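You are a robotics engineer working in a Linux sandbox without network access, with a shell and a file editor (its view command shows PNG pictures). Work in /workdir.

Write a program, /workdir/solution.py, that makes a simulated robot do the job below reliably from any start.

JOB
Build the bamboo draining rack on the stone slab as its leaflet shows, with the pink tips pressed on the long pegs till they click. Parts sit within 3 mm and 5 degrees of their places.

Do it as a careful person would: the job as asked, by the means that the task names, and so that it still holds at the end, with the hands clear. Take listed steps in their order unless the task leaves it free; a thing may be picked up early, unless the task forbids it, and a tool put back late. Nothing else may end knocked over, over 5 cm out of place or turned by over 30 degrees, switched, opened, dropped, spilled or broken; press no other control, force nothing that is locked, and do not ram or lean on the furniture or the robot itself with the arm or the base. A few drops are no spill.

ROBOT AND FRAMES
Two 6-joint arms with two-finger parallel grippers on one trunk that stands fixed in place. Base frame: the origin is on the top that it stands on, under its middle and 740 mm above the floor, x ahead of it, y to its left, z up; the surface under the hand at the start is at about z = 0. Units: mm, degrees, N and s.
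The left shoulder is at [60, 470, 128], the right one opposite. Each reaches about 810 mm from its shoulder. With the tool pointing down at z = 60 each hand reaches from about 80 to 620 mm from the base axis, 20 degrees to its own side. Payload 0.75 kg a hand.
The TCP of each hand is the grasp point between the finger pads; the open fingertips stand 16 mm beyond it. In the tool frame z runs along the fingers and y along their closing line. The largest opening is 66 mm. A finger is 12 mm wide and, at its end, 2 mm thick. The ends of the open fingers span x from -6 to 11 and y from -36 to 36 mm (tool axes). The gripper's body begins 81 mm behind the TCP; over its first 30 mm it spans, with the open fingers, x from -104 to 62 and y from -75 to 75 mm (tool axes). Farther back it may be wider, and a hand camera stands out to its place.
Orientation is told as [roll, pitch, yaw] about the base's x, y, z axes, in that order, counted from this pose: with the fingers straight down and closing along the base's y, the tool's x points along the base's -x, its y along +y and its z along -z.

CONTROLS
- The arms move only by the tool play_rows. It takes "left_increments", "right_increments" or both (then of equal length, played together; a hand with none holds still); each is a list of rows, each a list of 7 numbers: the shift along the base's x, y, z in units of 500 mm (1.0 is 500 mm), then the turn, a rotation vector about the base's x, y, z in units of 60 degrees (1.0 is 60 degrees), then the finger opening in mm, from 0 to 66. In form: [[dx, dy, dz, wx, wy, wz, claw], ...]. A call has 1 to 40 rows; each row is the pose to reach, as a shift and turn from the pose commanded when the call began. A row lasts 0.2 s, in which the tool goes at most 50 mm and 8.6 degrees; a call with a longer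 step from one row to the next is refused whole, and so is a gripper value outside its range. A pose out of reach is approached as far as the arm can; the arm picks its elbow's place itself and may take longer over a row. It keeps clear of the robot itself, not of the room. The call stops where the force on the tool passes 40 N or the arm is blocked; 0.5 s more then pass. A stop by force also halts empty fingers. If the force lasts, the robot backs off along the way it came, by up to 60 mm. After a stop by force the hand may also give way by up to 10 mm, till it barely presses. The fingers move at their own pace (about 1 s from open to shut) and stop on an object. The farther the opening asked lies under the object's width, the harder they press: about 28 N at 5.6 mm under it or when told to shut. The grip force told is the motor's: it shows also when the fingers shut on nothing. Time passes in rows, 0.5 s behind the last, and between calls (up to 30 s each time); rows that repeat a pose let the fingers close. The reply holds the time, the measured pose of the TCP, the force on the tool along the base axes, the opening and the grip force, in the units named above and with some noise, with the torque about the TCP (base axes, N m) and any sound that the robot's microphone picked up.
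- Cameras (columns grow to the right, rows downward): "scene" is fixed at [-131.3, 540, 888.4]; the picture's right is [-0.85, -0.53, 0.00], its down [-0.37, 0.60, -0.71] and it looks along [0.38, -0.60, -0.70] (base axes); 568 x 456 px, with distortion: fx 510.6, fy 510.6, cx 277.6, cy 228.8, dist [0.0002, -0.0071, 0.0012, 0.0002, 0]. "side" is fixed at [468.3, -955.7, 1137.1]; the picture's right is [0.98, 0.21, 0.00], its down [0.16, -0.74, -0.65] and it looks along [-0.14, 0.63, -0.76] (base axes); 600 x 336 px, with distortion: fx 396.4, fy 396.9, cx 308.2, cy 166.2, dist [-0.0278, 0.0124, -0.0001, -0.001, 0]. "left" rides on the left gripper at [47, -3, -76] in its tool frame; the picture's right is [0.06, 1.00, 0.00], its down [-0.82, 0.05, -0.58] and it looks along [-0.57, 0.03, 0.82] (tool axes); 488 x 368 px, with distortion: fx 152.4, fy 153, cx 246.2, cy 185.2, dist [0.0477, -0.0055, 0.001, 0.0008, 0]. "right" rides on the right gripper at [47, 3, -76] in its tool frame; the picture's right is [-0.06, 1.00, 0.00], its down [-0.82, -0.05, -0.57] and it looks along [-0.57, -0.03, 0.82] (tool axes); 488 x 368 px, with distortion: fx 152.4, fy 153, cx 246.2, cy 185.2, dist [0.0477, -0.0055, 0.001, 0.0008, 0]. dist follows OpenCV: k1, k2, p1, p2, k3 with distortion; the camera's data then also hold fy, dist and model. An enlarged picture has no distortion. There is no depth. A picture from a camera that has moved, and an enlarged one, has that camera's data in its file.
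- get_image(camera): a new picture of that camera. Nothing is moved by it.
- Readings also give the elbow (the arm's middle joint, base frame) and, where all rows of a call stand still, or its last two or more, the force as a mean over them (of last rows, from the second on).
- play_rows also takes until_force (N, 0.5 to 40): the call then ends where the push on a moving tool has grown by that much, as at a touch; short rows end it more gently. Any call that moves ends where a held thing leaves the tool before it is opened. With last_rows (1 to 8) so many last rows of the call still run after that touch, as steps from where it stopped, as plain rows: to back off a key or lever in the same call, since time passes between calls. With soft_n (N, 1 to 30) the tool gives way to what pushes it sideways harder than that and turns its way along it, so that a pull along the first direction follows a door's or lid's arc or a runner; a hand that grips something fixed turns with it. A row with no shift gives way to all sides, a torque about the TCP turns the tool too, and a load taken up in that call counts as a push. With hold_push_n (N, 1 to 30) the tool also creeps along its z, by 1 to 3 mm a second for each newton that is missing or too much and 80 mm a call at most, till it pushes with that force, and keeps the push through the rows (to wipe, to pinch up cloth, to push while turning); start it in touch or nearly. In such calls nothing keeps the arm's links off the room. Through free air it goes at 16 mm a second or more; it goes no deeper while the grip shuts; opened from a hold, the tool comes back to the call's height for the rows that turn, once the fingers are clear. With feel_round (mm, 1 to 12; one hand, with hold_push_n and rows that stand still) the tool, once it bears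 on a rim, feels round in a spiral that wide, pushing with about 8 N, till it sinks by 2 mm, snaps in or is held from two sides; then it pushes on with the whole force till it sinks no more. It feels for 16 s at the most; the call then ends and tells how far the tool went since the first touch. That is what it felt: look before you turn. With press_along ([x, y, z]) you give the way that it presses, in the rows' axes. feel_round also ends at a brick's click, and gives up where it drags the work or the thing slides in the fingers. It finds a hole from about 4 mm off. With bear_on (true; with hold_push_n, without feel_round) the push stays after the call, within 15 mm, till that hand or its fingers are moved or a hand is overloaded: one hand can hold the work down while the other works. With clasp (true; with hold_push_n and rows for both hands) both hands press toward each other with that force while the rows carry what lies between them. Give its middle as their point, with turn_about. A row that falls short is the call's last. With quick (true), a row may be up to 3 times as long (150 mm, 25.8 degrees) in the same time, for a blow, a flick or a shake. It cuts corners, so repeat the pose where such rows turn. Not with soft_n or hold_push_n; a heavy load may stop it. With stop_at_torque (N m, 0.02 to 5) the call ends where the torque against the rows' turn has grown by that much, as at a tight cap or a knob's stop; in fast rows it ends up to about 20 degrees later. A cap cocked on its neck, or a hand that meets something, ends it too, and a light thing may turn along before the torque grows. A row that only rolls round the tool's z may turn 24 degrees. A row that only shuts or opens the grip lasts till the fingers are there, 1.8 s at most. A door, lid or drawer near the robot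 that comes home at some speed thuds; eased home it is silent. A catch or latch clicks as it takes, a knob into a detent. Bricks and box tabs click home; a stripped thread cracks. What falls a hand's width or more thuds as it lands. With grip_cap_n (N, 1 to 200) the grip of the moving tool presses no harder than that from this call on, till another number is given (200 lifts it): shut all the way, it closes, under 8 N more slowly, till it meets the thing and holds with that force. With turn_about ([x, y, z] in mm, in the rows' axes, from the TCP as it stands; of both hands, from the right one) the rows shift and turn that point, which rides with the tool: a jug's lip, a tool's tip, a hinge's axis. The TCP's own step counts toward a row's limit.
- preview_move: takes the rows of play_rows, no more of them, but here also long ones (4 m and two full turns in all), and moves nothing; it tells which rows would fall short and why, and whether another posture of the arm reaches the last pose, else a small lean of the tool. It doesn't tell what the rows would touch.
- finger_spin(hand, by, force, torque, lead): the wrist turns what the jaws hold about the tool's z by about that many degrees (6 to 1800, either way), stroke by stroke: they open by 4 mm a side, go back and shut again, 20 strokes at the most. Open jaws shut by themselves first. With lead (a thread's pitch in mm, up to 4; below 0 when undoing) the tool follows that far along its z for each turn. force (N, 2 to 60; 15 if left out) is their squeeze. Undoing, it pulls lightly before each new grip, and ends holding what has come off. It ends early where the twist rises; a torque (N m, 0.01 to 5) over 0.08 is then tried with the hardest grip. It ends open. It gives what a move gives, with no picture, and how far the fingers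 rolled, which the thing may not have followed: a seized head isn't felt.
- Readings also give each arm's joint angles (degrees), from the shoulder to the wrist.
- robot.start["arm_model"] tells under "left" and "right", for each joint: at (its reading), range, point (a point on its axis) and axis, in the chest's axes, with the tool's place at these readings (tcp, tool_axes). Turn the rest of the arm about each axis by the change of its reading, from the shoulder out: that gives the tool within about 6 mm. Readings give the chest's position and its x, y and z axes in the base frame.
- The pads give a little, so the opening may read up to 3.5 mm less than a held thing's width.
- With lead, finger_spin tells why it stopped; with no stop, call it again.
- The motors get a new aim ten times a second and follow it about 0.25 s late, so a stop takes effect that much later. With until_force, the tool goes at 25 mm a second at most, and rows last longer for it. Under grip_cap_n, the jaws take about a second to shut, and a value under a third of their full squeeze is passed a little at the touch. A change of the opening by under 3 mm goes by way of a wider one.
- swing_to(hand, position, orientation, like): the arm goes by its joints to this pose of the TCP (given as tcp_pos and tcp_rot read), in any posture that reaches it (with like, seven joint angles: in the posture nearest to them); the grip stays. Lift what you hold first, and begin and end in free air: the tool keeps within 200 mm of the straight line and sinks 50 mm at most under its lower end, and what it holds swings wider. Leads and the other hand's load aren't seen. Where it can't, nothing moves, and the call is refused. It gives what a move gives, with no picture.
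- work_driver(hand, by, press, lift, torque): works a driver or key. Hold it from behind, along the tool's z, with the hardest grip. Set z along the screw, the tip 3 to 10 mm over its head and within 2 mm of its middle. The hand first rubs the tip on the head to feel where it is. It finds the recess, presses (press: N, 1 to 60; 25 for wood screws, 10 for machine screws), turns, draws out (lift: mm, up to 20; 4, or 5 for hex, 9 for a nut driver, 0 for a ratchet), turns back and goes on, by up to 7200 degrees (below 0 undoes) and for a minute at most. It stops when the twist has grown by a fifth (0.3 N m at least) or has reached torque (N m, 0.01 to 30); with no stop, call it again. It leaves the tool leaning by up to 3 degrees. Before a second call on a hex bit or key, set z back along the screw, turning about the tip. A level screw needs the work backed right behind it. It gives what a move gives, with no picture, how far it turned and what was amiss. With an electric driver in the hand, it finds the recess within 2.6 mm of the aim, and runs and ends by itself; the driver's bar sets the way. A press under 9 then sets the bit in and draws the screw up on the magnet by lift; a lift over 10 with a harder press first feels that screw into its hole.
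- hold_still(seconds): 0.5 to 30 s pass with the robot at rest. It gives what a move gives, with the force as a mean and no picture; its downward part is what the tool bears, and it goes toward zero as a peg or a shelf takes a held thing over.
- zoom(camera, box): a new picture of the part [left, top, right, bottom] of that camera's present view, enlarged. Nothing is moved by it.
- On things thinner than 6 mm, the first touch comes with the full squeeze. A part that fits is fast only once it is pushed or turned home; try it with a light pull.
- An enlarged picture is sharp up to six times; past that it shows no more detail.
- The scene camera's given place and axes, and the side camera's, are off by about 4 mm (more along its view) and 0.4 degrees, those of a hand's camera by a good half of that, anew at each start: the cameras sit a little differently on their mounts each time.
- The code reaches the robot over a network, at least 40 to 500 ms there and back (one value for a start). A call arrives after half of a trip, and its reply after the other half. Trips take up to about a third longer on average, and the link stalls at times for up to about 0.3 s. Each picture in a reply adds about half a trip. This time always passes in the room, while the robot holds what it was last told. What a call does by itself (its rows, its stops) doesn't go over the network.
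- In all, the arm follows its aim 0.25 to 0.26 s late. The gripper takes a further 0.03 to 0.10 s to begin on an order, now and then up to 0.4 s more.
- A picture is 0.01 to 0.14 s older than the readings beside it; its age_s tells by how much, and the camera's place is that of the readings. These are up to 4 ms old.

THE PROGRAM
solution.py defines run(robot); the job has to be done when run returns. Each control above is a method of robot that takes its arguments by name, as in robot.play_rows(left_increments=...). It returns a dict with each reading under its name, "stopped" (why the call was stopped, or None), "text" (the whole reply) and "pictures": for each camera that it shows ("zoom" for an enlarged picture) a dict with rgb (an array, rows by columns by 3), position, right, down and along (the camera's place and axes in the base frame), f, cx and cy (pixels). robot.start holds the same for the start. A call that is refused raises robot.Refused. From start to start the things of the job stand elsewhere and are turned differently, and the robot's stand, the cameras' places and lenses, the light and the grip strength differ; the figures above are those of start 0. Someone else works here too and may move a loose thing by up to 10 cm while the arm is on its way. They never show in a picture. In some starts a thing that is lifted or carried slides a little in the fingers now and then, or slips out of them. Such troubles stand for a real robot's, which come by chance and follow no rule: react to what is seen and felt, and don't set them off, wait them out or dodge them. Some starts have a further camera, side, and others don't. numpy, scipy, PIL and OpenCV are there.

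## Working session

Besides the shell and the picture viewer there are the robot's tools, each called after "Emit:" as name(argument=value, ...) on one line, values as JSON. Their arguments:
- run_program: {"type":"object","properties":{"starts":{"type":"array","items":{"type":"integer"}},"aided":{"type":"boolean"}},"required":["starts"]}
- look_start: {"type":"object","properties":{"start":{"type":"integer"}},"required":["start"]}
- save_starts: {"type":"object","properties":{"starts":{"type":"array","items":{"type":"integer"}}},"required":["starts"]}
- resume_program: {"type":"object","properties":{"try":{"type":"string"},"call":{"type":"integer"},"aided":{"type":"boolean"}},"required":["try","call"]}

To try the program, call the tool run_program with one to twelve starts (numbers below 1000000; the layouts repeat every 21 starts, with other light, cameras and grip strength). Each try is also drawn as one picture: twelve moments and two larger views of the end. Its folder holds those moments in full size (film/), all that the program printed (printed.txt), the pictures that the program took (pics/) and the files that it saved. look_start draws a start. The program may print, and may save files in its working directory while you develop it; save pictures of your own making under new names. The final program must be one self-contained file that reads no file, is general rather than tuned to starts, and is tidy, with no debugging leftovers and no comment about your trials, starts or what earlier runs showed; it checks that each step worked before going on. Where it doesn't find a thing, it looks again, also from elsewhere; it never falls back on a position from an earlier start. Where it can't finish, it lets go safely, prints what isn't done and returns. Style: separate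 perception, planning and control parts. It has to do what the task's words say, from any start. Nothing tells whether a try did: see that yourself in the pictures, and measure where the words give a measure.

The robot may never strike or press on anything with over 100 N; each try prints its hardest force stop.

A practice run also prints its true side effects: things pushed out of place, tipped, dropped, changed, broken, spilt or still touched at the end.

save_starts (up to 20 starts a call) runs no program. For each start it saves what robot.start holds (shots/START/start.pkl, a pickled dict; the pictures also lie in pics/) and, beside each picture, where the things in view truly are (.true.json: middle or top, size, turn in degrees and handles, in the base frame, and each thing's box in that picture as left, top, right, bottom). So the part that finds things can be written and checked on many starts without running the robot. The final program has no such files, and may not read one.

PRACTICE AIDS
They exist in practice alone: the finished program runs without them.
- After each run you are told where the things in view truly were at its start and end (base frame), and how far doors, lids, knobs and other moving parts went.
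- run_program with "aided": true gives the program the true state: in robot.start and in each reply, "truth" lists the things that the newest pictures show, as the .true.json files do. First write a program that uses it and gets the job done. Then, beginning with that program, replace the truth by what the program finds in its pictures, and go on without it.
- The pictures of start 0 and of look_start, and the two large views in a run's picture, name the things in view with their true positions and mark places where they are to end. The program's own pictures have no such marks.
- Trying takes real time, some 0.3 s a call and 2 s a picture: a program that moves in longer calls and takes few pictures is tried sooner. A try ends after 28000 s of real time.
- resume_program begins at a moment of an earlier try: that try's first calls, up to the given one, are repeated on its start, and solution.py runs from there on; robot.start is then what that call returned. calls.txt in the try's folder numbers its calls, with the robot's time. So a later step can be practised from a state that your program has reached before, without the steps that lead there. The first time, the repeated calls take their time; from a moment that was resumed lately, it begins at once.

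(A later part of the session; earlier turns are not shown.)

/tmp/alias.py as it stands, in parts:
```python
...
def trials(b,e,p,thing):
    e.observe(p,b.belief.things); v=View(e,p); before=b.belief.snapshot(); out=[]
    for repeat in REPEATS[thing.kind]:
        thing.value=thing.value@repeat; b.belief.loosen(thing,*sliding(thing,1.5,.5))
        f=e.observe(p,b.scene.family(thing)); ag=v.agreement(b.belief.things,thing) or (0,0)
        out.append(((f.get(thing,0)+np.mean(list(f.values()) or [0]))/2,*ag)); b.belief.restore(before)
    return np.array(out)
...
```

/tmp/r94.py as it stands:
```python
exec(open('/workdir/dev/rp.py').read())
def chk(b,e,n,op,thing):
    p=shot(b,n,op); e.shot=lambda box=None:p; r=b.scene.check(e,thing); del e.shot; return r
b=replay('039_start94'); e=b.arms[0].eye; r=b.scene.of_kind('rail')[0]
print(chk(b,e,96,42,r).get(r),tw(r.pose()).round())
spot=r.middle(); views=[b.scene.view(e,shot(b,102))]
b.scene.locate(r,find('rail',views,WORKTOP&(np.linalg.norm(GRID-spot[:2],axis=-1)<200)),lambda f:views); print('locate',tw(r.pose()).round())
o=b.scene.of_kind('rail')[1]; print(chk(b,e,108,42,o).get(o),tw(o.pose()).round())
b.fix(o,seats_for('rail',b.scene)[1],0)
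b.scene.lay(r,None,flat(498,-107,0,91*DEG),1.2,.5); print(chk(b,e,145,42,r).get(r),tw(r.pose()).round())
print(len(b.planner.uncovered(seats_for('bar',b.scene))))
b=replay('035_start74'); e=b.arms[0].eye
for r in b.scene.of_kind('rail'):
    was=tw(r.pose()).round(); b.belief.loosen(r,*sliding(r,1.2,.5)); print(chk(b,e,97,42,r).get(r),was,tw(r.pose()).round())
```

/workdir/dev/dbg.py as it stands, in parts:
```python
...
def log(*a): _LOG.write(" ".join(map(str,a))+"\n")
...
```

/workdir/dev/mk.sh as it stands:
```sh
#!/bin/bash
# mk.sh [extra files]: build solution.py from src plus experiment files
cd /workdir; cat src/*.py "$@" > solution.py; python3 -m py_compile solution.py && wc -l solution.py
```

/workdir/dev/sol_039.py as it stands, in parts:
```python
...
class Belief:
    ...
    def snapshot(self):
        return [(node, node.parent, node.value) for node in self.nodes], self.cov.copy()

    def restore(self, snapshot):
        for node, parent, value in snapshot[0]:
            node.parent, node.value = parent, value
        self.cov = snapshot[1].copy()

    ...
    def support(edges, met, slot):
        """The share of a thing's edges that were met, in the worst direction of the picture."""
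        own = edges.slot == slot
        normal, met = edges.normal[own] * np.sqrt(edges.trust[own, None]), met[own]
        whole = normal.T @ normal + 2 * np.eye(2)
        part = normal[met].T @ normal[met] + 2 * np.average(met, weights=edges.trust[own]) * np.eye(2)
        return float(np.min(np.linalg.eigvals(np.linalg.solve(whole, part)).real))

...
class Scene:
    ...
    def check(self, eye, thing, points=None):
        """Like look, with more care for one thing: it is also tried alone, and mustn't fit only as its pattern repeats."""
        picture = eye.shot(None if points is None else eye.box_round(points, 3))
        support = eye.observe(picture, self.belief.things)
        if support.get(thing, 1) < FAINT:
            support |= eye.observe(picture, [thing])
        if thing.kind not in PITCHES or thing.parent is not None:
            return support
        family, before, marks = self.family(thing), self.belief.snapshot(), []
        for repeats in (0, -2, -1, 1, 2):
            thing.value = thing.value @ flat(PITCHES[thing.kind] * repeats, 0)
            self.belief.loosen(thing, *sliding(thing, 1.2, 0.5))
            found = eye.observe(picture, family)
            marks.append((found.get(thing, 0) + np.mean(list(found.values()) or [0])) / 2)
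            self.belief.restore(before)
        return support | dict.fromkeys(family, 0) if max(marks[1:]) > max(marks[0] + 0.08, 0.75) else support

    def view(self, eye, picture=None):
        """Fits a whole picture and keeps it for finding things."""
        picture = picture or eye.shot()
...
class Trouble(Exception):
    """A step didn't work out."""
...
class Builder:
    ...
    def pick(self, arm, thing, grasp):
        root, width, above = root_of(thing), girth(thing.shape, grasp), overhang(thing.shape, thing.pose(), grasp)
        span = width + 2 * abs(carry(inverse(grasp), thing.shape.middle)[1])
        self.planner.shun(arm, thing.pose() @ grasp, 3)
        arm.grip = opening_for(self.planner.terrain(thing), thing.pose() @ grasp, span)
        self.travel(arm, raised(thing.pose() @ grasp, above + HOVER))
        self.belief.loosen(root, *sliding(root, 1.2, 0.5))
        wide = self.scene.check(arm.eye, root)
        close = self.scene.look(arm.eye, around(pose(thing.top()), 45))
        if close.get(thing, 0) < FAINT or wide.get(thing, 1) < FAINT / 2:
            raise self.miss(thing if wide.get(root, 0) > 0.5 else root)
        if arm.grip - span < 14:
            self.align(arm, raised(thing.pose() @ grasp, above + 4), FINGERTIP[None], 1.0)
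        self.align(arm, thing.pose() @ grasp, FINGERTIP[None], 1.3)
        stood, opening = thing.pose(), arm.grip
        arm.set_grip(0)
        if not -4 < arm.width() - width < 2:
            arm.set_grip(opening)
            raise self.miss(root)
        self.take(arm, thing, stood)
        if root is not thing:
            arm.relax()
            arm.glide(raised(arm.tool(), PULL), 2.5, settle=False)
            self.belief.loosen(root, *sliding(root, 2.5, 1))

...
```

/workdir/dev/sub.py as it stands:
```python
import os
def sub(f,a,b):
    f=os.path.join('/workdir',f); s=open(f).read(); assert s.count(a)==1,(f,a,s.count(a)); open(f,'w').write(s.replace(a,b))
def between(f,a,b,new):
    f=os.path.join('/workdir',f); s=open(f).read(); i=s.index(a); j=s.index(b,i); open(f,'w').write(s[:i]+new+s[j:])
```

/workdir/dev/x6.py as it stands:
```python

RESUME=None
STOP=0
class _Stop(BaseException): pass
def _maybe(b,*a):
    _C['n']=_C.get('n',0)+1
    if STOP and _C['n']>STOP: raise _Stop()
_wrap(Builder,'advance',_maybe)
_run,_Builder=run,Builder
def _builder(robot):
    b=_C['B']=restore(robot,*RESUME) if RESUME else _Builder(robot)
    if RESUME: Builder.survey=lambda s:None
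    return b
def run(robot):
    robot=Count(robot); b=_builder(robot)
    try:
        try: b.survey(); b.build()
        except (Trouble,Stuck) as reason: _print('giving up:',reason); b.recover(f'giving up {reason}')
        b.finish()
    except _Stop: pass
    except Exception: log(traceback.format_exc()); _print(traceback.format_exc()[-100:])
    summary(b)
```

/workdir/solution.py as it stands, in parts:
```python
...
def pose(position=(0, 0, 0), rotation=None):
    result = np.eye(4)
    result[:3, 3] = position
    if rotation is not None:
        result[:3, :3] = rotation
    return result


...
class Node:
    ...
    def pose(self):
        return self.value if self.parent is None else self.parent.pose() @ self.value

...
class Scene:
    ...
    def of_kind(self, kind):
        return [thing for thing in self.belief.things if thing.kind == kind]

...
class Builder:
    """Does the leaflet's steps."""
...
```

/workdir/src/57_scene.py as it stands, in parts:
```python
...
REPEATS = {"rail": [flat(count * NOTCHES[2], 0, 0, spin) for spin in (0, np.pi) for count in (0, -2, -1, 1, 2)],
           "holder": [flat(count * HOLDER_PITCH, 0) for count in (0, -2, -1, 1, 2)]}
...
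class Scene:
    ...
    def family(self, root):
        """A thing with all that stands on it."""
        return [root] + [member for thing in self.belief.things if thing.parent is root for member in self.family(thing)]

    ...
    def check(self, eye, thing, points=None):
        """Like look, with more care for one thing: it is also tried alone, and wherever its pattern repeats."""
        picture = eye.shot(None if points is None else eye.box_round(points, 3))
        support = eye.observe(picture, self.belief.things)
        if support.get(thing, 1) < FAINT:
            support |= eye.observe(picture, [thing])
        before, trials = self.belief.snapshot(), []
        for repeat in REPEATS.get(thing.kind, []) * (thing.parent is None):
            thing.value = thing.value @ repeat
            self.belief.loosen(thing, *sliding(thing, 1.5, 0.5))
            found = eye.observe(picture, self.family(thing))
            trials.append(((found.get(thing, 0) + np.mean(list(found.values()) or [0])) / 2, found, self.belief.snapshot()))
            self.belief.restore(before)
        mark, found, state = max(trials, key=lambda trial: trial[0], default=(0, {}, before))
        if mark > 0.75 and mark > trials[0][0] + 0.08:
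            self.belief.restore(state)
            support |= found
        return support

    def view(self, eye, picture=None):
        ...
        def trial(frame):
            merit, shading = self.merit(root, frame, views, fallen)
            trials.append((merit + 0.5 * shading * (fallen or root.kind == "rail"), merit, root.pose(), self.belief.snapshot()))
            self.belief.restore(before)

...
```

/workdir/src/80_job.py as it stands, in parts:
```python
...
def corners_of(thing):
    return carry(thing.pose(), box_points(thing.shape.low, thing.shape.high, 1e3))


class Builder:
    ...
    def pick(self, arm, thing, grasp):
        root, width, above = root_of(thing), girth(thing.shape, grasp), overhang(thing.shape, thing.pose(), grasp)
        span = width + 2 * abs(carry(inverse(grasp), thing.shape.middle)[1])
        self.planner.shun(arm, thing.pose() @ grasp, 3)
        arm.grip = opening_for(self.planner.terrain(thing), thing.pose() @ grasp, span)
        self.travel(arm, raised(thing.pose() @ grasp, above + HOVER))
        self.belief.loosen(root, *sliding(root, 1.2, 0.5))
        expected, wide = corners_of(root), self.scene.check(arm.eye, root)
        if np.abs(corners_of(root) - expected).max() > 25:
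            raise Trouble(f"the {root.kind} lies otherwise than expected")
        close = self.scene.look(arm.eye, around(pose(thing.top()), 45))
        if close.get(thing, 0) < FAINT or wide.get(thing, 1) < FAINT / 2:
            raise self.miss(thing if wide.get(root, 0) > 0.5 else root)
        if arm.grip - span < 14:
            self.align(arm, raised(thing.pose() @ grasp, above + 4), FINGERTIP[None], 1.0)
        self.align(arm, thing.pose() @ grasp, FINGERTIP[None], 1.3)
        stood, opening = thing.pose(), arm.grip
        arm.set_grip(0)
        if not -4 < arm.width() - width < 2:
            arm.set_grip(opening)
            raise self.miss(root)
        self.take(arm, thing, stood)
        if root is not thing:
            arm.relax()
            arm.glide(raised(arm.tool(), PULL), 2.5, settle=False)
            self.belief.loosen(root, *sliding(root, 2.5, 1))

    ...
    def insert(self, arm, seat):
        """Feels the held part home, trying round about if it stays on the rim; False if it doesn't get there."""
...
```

```bash
cd /workdir; cat > /tmp/e9.py <<'E'
import sys; sys.path.insert(0,'dev')
from sub import sub
sub('src/57_scene.py','''        """Like look, with more care for one thing: it is also tried alone, and wherever its pattern repeats."""''',
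'''        """Like look, with more care for one thing: it is also tried alone, and not trusted if a repeat of its pattern fits better."""''')
sub('src/57_scene.py','''        before, trials = self.belief.snapshot(), []
        for repeat in REPEATS''','''        before, marks = self.belief.snapshot(), []
        for repeat in REPEATS''')
sub('src/57_scene.py','''            trials.append(((found.get(thing, 0) + np.mean(list(found.values()) or [0])) / 2, found, self.belief.snapshot()))
            self.belief.restore(before)
        mark, found, state = max(trials, key=lambda trial: trial[0], default=(0, {}, before))
        if mark > 0.75 and mark > trials[0][0] + 0.08:
            self.belief.restore(state)
            support |= found
        return support
''','''            marks.append((found.get(thing, 0) + np.mean(list(found.values()) or [0])) / 2)
            self.belief.restore(before)
        if marks and max(marks) > max(0.75, marks[0] + 0.08):
            support[thing] = 0
        return support
''')
sub('src/80_job.py','''        expected, wide = corners_of(root), self.scene.check(arm.eye, root)
        if np.abs(corners_of(root) - expected).max() > 25:
            raise Trouble(f"the {root.kind} lies otherwise than expected")
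''','''        wide = self.scene.check(arm.eye, root)
''')
E
python3 /tmp/e9.py; diff <(sed -n '/def check(self, eye/,/def view/p' dev/sol_039.py) <(sed -n '/def check(self, eye/,/def view/p' src/57_scene.py); diff <(sed -n '/def pick(self/,/def take/p' dev/sol_039.py) <(sed -n '/def pick(self/,/def take/p' src/80_job.py); python3 /tmp/r94.py
```

```text
2c2
<         """Like look, with more care for one thing: it is also tried alone, and mustn't fit only as its pattern repeats."""
---
>         """Like look, with more care for one thing: it is also tried alone, and not trusted if a repeat of its pattern fits better."""
7,13c7,11
<         if thing.kind not in PITCHES or thing.parent is not None:
<             return support
<         family, before, marks = self.family(thing), self.belief.snapshot(), []
<         for repeats in (0, -2, -1, 1, 2):
<             thing.value = thing.value @ flat(PITCHES[thing.kind] * repeats, 0)
<             self.belief.loosen(thing, *sliding(thing, 1.2, 0.5))
<             found = eye.observe(picture, family)
---
>         before, marks = self.belief.snapshot(), []
>         for repeat in REPEATS.get(thing.kind, []) * (thing.parent is None):
>             thing.value = thing.value @ repeat
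>             self.belief.loosen(thing, *sliding(thing, 1.5, 0.5))
>             found = eye.observe(picture, self.family(thing))
16c14,16
<         return support | dict.fromkeys(family, 0) if max(marks[1:]) > max(marks[0] + 0.08, 0.75) else support
---
>         if marks and max(marks) > max(0.75, marks[0] + 0.08):
>             support[thing] = 0
>         return support
0 [ 467. -165.   -0.    0.   -0.  -91.]
locate [ 498. -107.    0.    0.   -0.  -89.]
0.9753214056582307 [ 413. -171.   -0.    0.   -0.  -88.]
0 [ 498. -107.   -0.    0.    0.   91.]
4
0 [ 481. -134.    0.    0.   -0.  -90.] [ 485. -136.    0.    0.    0.  -90.]
0.5291177821880026 [ 440. -112.   -0.    0.   -0.  -91.] [ 440. -112.   -0.    0.   -0.  -91.]
```

```bash
cd /workdir; cat /tmp/r89.py; cat dev/x8.py; cat dev/ends.py; cat runs/039_start89/printed.txt | head -30; python3 dev/ends.py 039
```

```text
exec(open('/workdir/dev/rp.py').read())
b=replay('039_start89'); build_up(b,['rail','bar','plate'])
peg=min([t for t in b.scene.of_kind('long peg')],key=lambda t:t.middle()[0]); b.belief.put(peg,None,NOWHERE,np.zeros(6))
def V(n,table=None):
    e=arm_of(b,n).eye; p=shot(b,n)
    return b.scene.view(e,p) if table is None else View(e,p,table)
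views=[]; s=Search(b.scene,peg); region=WORKTOP&(np.linalg.norm(GRID-(350,0),axis=-1)<200)
for n,z in ((433,435),(441,443),(447,449)):
    views.append(V(n)); fr=s.frames(views,region); print(n,[(f[:3,3].round(),f[:3,0].round(1)) for f in fr[:3]]); views.append(V(z,views[-1].table))
true=pose((351,-60,50),turn(UP*-np.pi/2))
ims=[]
for f in fr[:2]+[true]:
    for g in lookalikes('long peg',f):
        before=b.belief.snapshot(); m=b.scene.merit(peg,g,views,True); print(m,peg.middle(),peg.pose()[:3,2]); 
        ims+= [draw(b,peg,v,200,label=str(m)) for v in views[1::2]]
        b.belief.restore(before)
sheet(ims,6)

# lay-aside harness: the first part of some kinds never goes in till it was laid aside
import zlib
_E={}
_line_up=Builder.line_up
def _balky(self,arm,seat):
    if 'plan' not in _E:
        rng=np.random.default_rng(zlib.crc32(self.eyes[0].wide.told.tobytes())); _E['plan']={k for k in STEPS if rng.random()<.6}; log('PLAN',_E['plan'])
    if arm.held.kind in _E['plan']: raise Trouble('balks')
    _line_up(self,arm,seat)
Builder.line_up=_balky
_wrap(Builder,'lay_aside',lambda s,a:(log('DROP aside',a.held.kind),_E.get('plan',set()).discard(a.held.kind)))
import sys,glob,numpy as np,cv2
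from PIL import Image
ims=[]
for d in sorted(glob.glob(f'/workdir/runs/{sys.argv[1]}_start*'),key=lambda d:int(d.split('start')[-1])):
    im=np.array(Image.open(sorted(glob.glob(d+'/film/*'))[-1]).convert('RGB'))
    f=im.astype(float); m=((f[...,0]>1.35*f[...,2]+8)&(f[...,1]>1.15*f[...,2])&(f[...,0]>1.1*f[...,1])).astype(np.float32); m[:90]=0; m[:,440:]=0; m[:,:190]=0
    y,x=np.unravel_index(cv2.blur(m,(61,61)).argmax(),m.shape)
    c=cv2.resize(cv2.getRectSubPix(im,(130,130),(float(x+5),float(y-10))),None,fx=2.5,fy=2.5,interpolation=cv2.INTER_CUBIC)
    c=np.clip(c*(200/np.percentile(c,98)),0,255).astype(np.uint8); cv2.putText(c,d.split('start')[-1],(4,16),0,.6,(255,255,0)); ims.append(c)
while len(ims)%4: ims.append(np.zeros_like(ims[0]))
Image.fromarray(np.vstack([np.hstack(ims[i:i+4]) for i in range(0,len(ims),4)])).save('/tmp/m.png')
setback: the right arm was stopped: stopped in row 11 (right hand): the held thing left the tool; the commanded pose is now the measured one
setback: the long peg isn't where it was
setback: the long peg isn't where it was
setback: the long peg isn't where it was
setback: the right arm doesn't get to its aim
setback: the long peg isn't where it was
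setback: no arm can bring a long peg to its place
setback: the long peg isn't where it was
setback: the right arm doesn't get to its aim
setback: the right arm doesn't get to its aim
setback: the right arm doesn't get to its aim
setback: the long peg isn't where it was
setback: the right arm doesn't get to its aim
setback: the long peg isn't where it was
setback: the long peg isn't where it was
setback: the long peg isn't where it was
setback: too many setbacks with a long peg; giving up
not in place: 1 x long peg, 4 x tip, 4 x short peg, 1 x cup
```

```bash
cd /workdir; cat > /tmp/e9.py <<'E'
import sys; sys.path.insert(0,'dev')
from sub import sub
sub('src/57_scene.py','''        if marks and max(marks) > max(0.75, marks[0] + 0.08):
            support[thing] = 0
        return support
''','''        if marks and max(marks) > max(0.75, marks[0] + 0.08):
            support |= dict.fromkeys(self.family(thing), 0)
        return support
''')
E
python3 /tmp/e9.py
```

```text
(no output)
```

View /tmp/m.png

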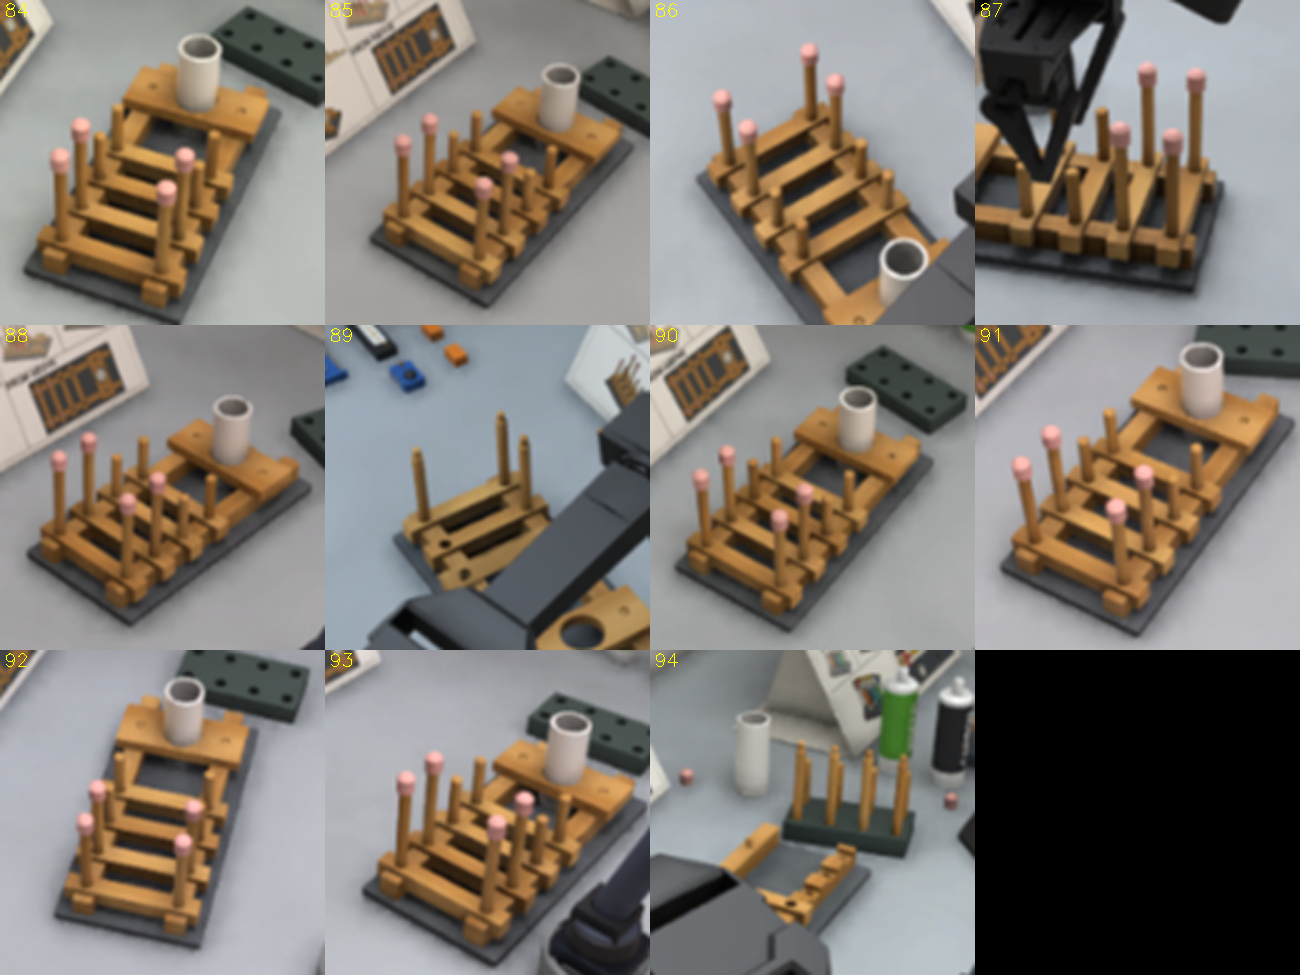

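```bash
cd /workdir; cat > dev/x9.py <<'E'

# forced-miss harness: one long and one short peg are believed to sit 7 mm elsewhere in the hand
import zlib
_F={}
_line_up9=Builder.line_up
def _missing(self,arm,seat):
    if 'rng' not in _F:
        _F['rng']=rng=np.random.default_rng(zlib.crc32(self.eyes[0].wide.told.tobytes())); _F['plan']={k:int(rng.integers(4)) for k in ('long peg','short peg')}; log('PLAN',_F['plan'])
    _line_up9(self,arm,seat); t=arm.held
    if _F['plan'].get(t.kind)==sum(x.built for x in self.scene.of_kind(t.kind)):
        del _F['plan'][t.kind]; d=float(_F['rng'].choice([-7,-6,6,7])); log('DROP forced miss',t.kind,d)
        t.value=pose((d,0,0))@t.value
Builder.line_up=_missing
E
dev/mk.sh dev/dbg.py dev/x6.py dev/x9.py; python3 -c "import ast;ast.parse(open('solution.py').read())"; grep -n "^STOP\|^RESUME" solution.py
```

```text
2831 solution.py
2798:RESUME=None
2799:STOP=0
```

Emit:
run_program(starts=[89,94,21,22,23,31], aided=true)

```text
start 89: the program ran to its end; ended at 2394 s after 1072 calls; force stops 0; side effects: none; picture: runs/042_start89/film.png
truly, at the start (base frame, mm): drip slab middle [300.0, -135.0, 11.0], turned -90.0 degrees; notched rail middle [418.0, -199.0, 19.0], turned -89.0 degrees; notched rail middle [484.0, -171.0, 19.0], turned -86.0 degrees; cross bar middle [216.0, 148.0, 10.0], turned -18.0 degrees; cross bar middle [282.0, 131.0, 10.0], turned -176.0 degrees; cross bar middle [52.0, 158.0, 10.0], turned 18.0 degrees; cross bar middle [358.0, 114.0, 10.0], turned 2.0 degrees; long peg middle [248.0, -360.0, 69.0], turned -91.0 degrees; long peg middle [289.0, -361.0, 69.0], turned -91.0 degrees; long peg middle [330.0, -362.0, 69.0], turned -91.0 degrees; long peg middle [371.0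, -363.0, 69.0], turned -91.0 degrees; short peg middle [247.0, -404.0, 46.0], turned -91.0 degrees; short peg middle [288.0, -405.0, 46.0], turned -91.0 degrees; short peg middle [329.0, -406.0, 46.0], turned -91.0 degrees; short peg middle [370.0, -407.0, 46.0], turned -91.0 degrees; cup plate middle [457.0, 86.0, 7.0], turned -13.0 degrees
truly, at the end (base frame, mm): drip slab middle [300.0, -135.0, 11.0], turned -90.0 degrees; notched rail middle [250.0, -135.0, 33.0], turned -90.0 degrees; notched rail middle [350.0, -135.0, 33.0], turned -90.0 degrees; cross bar middle [300.0, -135.0, 34.0], turned 90.0 degrees; cross bar middle [300.0, -46.0, 34.0], turned -90.0 degrees; cross bar middle [300.0, -91.0, 34.0], turned 90.0 degrees; cross bar middle [300.0, -1.0, 34.0], turned 90.0 degrees; long peg middle [350.0, -1.0, 83.0], turned -36.0 degrees; long peg middle [250.0, -1.0, 83.0], turned -37.0 degrees; long peg middle [350.0, -45.0, 83.0], turned -34.0 degrees; long peg middle [215.0, 120.0, 72.0], turned -62.0 degrees; short peg middle [245.0, -406.0, 46.0], turned -90.0 degrees; short peg middle [286.0, -407.0, 46.0], turned -90.0 degrees; short peg middle [327.0, -407.0, 46.0], turned -90.0 degrees; short peg middle [368.0, -406.0, 46.0], turned -90.0 degrees; cup plate middle [300.0, -231.0, 45.0], turned -90.0 degrees
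giving up: too many setbacks with a tip
open: {'tip': 4, 'short peg': 4, 'cup': 1} 1072 2394

start 94: the program ran to its end; ended at 1804 s after 896 calls; force stops 0; side effects: none; picture: runs/042_start94/film.png
truly, at the start (base frame, mm): drip slab middle [299.0, -130.0, 11.0], turned -90.0 degrees; notched rail middle [412.0, -172.0, 19.0], turned -88.0 degrees; notched rail middle [466.0, -167.0, 19.0], turned -92.0 degrees; cross bar middle [111.0, 56.0, 10.0], turned 10.0 degrees; cross bar middle [178.0, 14.0, 10.0], turned -4.0 degrees; cross bar middle [318.0, 130.0, 10.0], turned -26.0 degrees; cross bar middle [183.0, 221.0, 10.0], turned -24.0 degrees; long peg middle [219.0, -362.0, 69.0], turned -77.0 degrees; long peg middle [258.0, -352.0, 69.0], turned -77.0 degrees; long peg middle [298.0, -343.0, 69.0], turned -77.0 degrees; long peg middle [338.0, -333.0, 69.0], turned -77.0 degrees; short peg middle [229.0, -404.0, 46.0], turned -77.0 degrees; short peg middle [268.0, -395.0, 46.0], turned -77.0 degrees; short peg middle [308.0, -386.0, 46.0], turned -77.0 degrees; short peg middle [348.0, -376.0, 46.0], turned -77.0 degrees; cup plate middle [547.0, 237.0, 7.0], turned 174.0 degrees
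truly, at the end (base frame, mm): drip slab middle [299.0, -130.0, 11.0], turned -90.0 degrees; notched rail middle [249.0, -131.0, 33.0], turned -90.0 degrees; notched rail middle [349.0, -131.0, 33.0], turned -90.0 degrees; cross bar middle [299.0, -86.0, 34.0], turned -90.0 degrees; cross bar middle [393.0, -112.0, 35.0], turned -94.0 degrees; cross bar middle [299.0, -41.0, 34.0], turned 90.0 degrees; cross bar middle [300.0, 4.0, 34.0], turned 90.0 degrees; long peg middle [349.0, 4.0, 83.0], turned -29.0 degrees; long peg middle [249.0, 4.0, 83.0], turned -32.0 degrees; long peg middle [350.0, -41.0, 83.0], turned -43.0 degrees; long peg middle [250.0, -40.0, 83.0], turned -9.0 degrees; short peg middle [250.0, -86.0, 60.0], turned 134.0 degrees; short peg middle [349.0, -86.0, 60.0], turned 3.0 degrees; short peg middle [305.0, -122.0, 28.0], turned -118.0 degrees; short peg middle [349.0, -131.0, 60.0], turned 2.0 degrees; cup plate middle [299.0, -226.0, 45.0], turned 90.0 degrees
open: {} 896 1804

start 21: the program ran to its end; ended at 1401 s after 774 calls; force stops 0; side effects: none; picture: runs/042_start21/film.png
truly, at the start (base frame, mm): drip slab middle [293.0, -137.0, 11.0], turned -90.0 degrees; notched rail middle [417.0, -115.0, 19.0], turned -86.0 degrees; notched rail middle [472.0, -82.0, 19.0], turned -91.0 degrees; cross bar middle [191.0, 161.0, 10.0], turned -7.0 degrees; cross bar middle [286.0, 211.0, 10.0], turned -172.0 degrees; cross bar middle [148.0, -175.0, 10.0], turned 165.0 degrees; cross bar middle [346.0, 143.0, 10.0], turned 8.0 degrees; long peg middle [208.0, -347.0, 69.0], turned -108.0 degrees; long peg middle [248.0, -359.0, 69.0], turned -108.0 degrees; long peg middle [287.0, -372.0, 69.0],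 turned -108.0 degrees; long peg middle [326.0, -384.0, 69.0], turned -108.0 degrees; short peg middle [195.0, -389.0, 46.0], turned -108.0 degrees; short peg middle [234.0, -401.0, 46.0], turned -108.0 degrees; short peg middle [273.0, -414.0, 46.0], turned -108.0 degrees; short peg middle [312.0, -426.0, 46.0], turned -108.0 degrees; cup plate middle [517.0, 214.0, 7.0], turned 177.0 degrees
truly, at the end (base frame, mm): drip slab middle [293.0, -137.0, 11.0], turned -90.0 degrees; notched rail middle [342.0, -137.0, 33.0], turned -90.0 degrees; notched rail middle [242.0, -138.0, 33.0], turned -90.0 degrees; cross bar middle [292.0, -93.0, 34.0], turned 90.0 degrees; cross bar middle [291.0, -48.0, 34.0], turned -89.0 degrees; cross bar middle [292.0, -138.0, 34.0], turned 90.0 degrees; cross bar middle [291.0, -3.0, 34.0], turned 91.0 degrees; long peg middle [341.0, -2.0, 83.0], turned -31.0 degrees; long peg middle [241.0, -48.0, 83.0], turned -59.0 degrees; long peg middle [241.0, -3.0, 83.0], turned -19.0 degrees; long peg middle [341.0, -48.0, 83.0], turned -167.0 degrees; short peg middle [242.0, -138.0, 60.0], turned 148.0 degrees; short peg middle [342.0, -137.0, 60.0], turned -26.0 degrees; short peg middle [242.0, -93.0, 60.0], turned 1.0 degrees; short peg middle [342.0, -92.0, 60.0], turned 17.0 degrees; cup plate middle [293.0, -233.0, 45.0], turned -90.0 degrees
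open: {} 774 1401

start 22: the program ran to its end; ended at 2316 s after 1005 calls; force stops 0; side effects: none; picture: runs/042_start22/film.png
truly, at the start (base frame, mm): drip slab middle [300.0, -145.0, 11.0], turned -89.0 degrees; notched rail middle [429.0, -116.0, 19.0], turned -94.0 degrees; notched rail middle [477.0, -135.0, 19.0], turned -90.0 degrees; cross bar middle [107.0, 49.0, 10.0], turned 2.0 degrees; cross bar middle [266.0, 166.0, 10.0], turned 8.0 degrees; cross bar middle [316.0, 154.0, 10.0], turned 3.0 degrees; cross bar middle [166.0, -1.0, 10.0], turned 164.0 degrees; long peg middle [219.0, -350.0, 69.0], turned -97.0 degrees; long peg middle [260.0, -355.0, 69.0], turned -97.0 degrees; long peg middle [300.0, -359.0, 69.0], turned -97.0 degrees; long peg middle [341.0, -364.0, 69.0], turned -97.0 degrees; short peg middle [214.0, -393.0, 46.0], turned -97.0 degrees; short peg middle [254.0, -398.0, 46.0], turned -97.0 degrees; short peg middle [295.0, -403.0, 46.0], turned -97.0 degrees; short peg middle [336.0, -408.0, 46.0], turned -97.0 degrees; cup plate middle [430.0, 137.0, 7.0], turned -23.0 degrees
truly, at the end (base frame, mm): drip slab middle [300.0, -145.0, 11.0], turned -89.0 degrees; notched rail middle [350.0, -145.0, 33.0], turned -89.0 degrees; notched rail middle [250.0, -146.0, 33.0], turned -89.0 degrees; cross bar middle [300.0, -145.0, 34.0], turned -89.0 degrees; cross bar middle [299.0, -55.0, 34.0], turned 91.0 degrees; cross bar middle [299.0, -10.0, 34.0], turned -89.0 degrees; cross bar middle [299.0, -100.0, 34.0], turned 91.0 degrees; long peg middle [348.0, -10.0, 83.0], turned -42.0 degrees; long peg middle [249.0, -56.0, 83.0], turned -32.0 degrees; long peg middle [349.0, -55.0,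 83.0], turned 15.0 degrees; long peg middle [248.0, -11.0, 83.0], turned -31.0 degrees; short peg middle [403.0, -92.0, 14.0], turned -111.0 degrees; short peg middle [250.0, -146.0, 60.0], turned -75.0 degrees; short peg middle [249.0, -101.0, 60.0], turned 160.0 degrees; short peg middle [350.0, -145.0, 60.0], turned 12.0 degrees; cup plate middle [302.0, -241.0, 45.0], turned -89.0 degrees
open: {} 1005 2316

start 23: the program ran to its end; ended at 1494 s after 855 calls; force stops 0; side effects: none; picture: runs/042_start23/film.png
truly, at the start (base frame, mm): drip slab middle [274.0, -134.0, 11.0], turned -85.0 degrees; notched rail middle [430.0, -123.0, 19.0], turned -88.0 degrees; notched rail middle [477.0, -135.0, 19.0], turned -90.0 degrees; cross bar middle [179.0, 132.0, 10.0], turned -20.0 degrees; cross bar middle [294.0, 172.0, 10.0], turned 2.0 degrees; cross bar middle [334.0, 130.0, 10.0], turned 0.0 degrees; cross bar middle [376.0, 149.0, 10.0], turned 0.0 degrees; long peg middle [238.0, -341.0, 69.0], turned -90.0 degrees; long peg middle [279.0, -341.0, 69.0], turned -90.0 degrees; long peg middle [320.0, -341.0, 69.0], turned -90.0 degrees; long peg middle [361.0, -341.0, 69.0], turned -90.0 degrees; short peg middle [238.0, -385.0, 46.0], turned -90.0 degrees; short peg middle [279.0, -385.0, 46.0], turned -90.0 degrees; short peg middle [320.0, -385.0, 46.0], turned -90.0 degrees; short peg middle [361.0, -385.0, 46.0], turned -90.0 degrees; cup plate middle [454.0, 125.0, 7.0], turned 7.0 degrees
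truly, at the end (base frame, mm): drip slab middle [274.0, -134.0, 11.0], turned -85.0 degrees; notched rail middle [323.0, -130.0, 33.0], turned -85.0 degrees; notched rail middle [224.0, -138.0, 33.0], turned -85.0 degrees; cross bar middle [274.0, -134.0, 34.0], turned 95.0 degrees; cross bar middle [262.0, 0.0, 34.0], turned 95.0 degrees; cross bar middle [269.0, -89.0, 34.0], turned 95.0 degrees; cross bar middle [266.0, -44.0, 34.0], turned -85.0 degrees; long peg middle [312.0, 5.0, 83.0], turned -10.0 degrees; long peg middle [216.0, -49.0, 83.0], turned -41.0 degrees; long peg middle [212.0, -4.0, 83.0], turned -27.0 degrees; long peg middle [316.0, -40.0, 83.0], turned 5.0 degrees; short peg middle [320.0, -85.0, 60.0], turned -8.0 degrees; short peg middle [323.0, -130.0, 60.0], turned -29.0 degrees; short peg middle [220.0, -92.0, 60.0], turned -39.0 degrees; short peg middle [223.0, -139.0, 50.0], turned -175.0 degrees; cup plate middle [282.0, -228.0, 45.0], turned -85.0 degrees
open: {} 855 1494

start 31: the program ran to its end; ended at 1580 s after 852 calls; force stops 0; side effects: none; picture: runs/042_start31/film.png
truly, at the start (base frame, mm): drip slab middle [299.0, -130.0, 11.0], turned -90.0 degrees; notched rail middle [412.0, -172.0, 19.0], turned -88.0 degrees; notched rail middle [466.0, -167.0, 19.0], turned -92.0 degrees; cross bar middle [111.0, 56.0, 10.0], turned 10.0 degrees; cross bar middle [178.0, 14.0, 10.0], turned -4.0 degrees; cross bar middle [318.0, 130.0, 10.0], turned -26.0 degrees; cross bar middle [183.0, 221.0, 10.0], turned -24.0 degrees; long peg middle [219.0, -362.0, 69.0], turned -77.0 degrees; long peg middle [258.0, -352.0, 69.0], turned -77.0 degrees; long peg middle [298.0, -343.0, 69.0],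 turned -77.0 degrees; long peg middle [338.0, -333.0, 69.0], turned -77.0 degrees; short peg middle [229.0, -404.0, 46.0], turned -77.0 degrees; short peg middle [268.0, -395.0, 46.0], turned -77.0 degrees; short peg middle [308.0, -386.0, 46.0], turned -77.0 degrees; short peg middle [348.0, -376.0, 46.0], turned -77.0 degrees; cup plate middle [547.0, 237.0, 7.0], turned 174.0 degrees
truly, at the end (base frame, mm): drip slab middle [299.0, -130.0, 11.0], turned -90.0 degrees; notched rail middle [249.0, -131.0, 33.0], turned -90.0 degrees; notched rail middle [349.0, -131.0, 33.0], turned -90.0 degrees; cross bar middle [299.0, -86.0, 34.0], turned -90.0 degrees; cross bar middle [134.0, -116.0, 10.0], turned 68.0 degrees; cross bar middle [299.0, -41.0, 34.0], turned 90.0 degrees; cross bar middle [299.0, 4.0, 34.0], turned 90.0 degrees; long peg middle [349.0, 4.0, 83.0], turned -28.0 degrees; long peg middle [249.0, 5.0, 83.0], turned -28.0 degrees; long peg middle [349.0, -41.0, 83.0], turned -12.0 degrees; long peg middle [249.0, -40.0, 83.0], turned -30.0 degrees; short peg middle [249.0, -131.0, 60.0], turned -4.0 degrees; short peg middle [349.0, -86.0, 60.0], turned 2.0 degrees; short peg middle [249.0, -85.0, 60.0], turned 1.0 degrees; short peg middle [349.0, -131.0, 60.0], turned -36.0 degrees; cup plate middle [299.0, -225.0, 45.0], turned 90.0 degrees
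open: {} 852 1580
```

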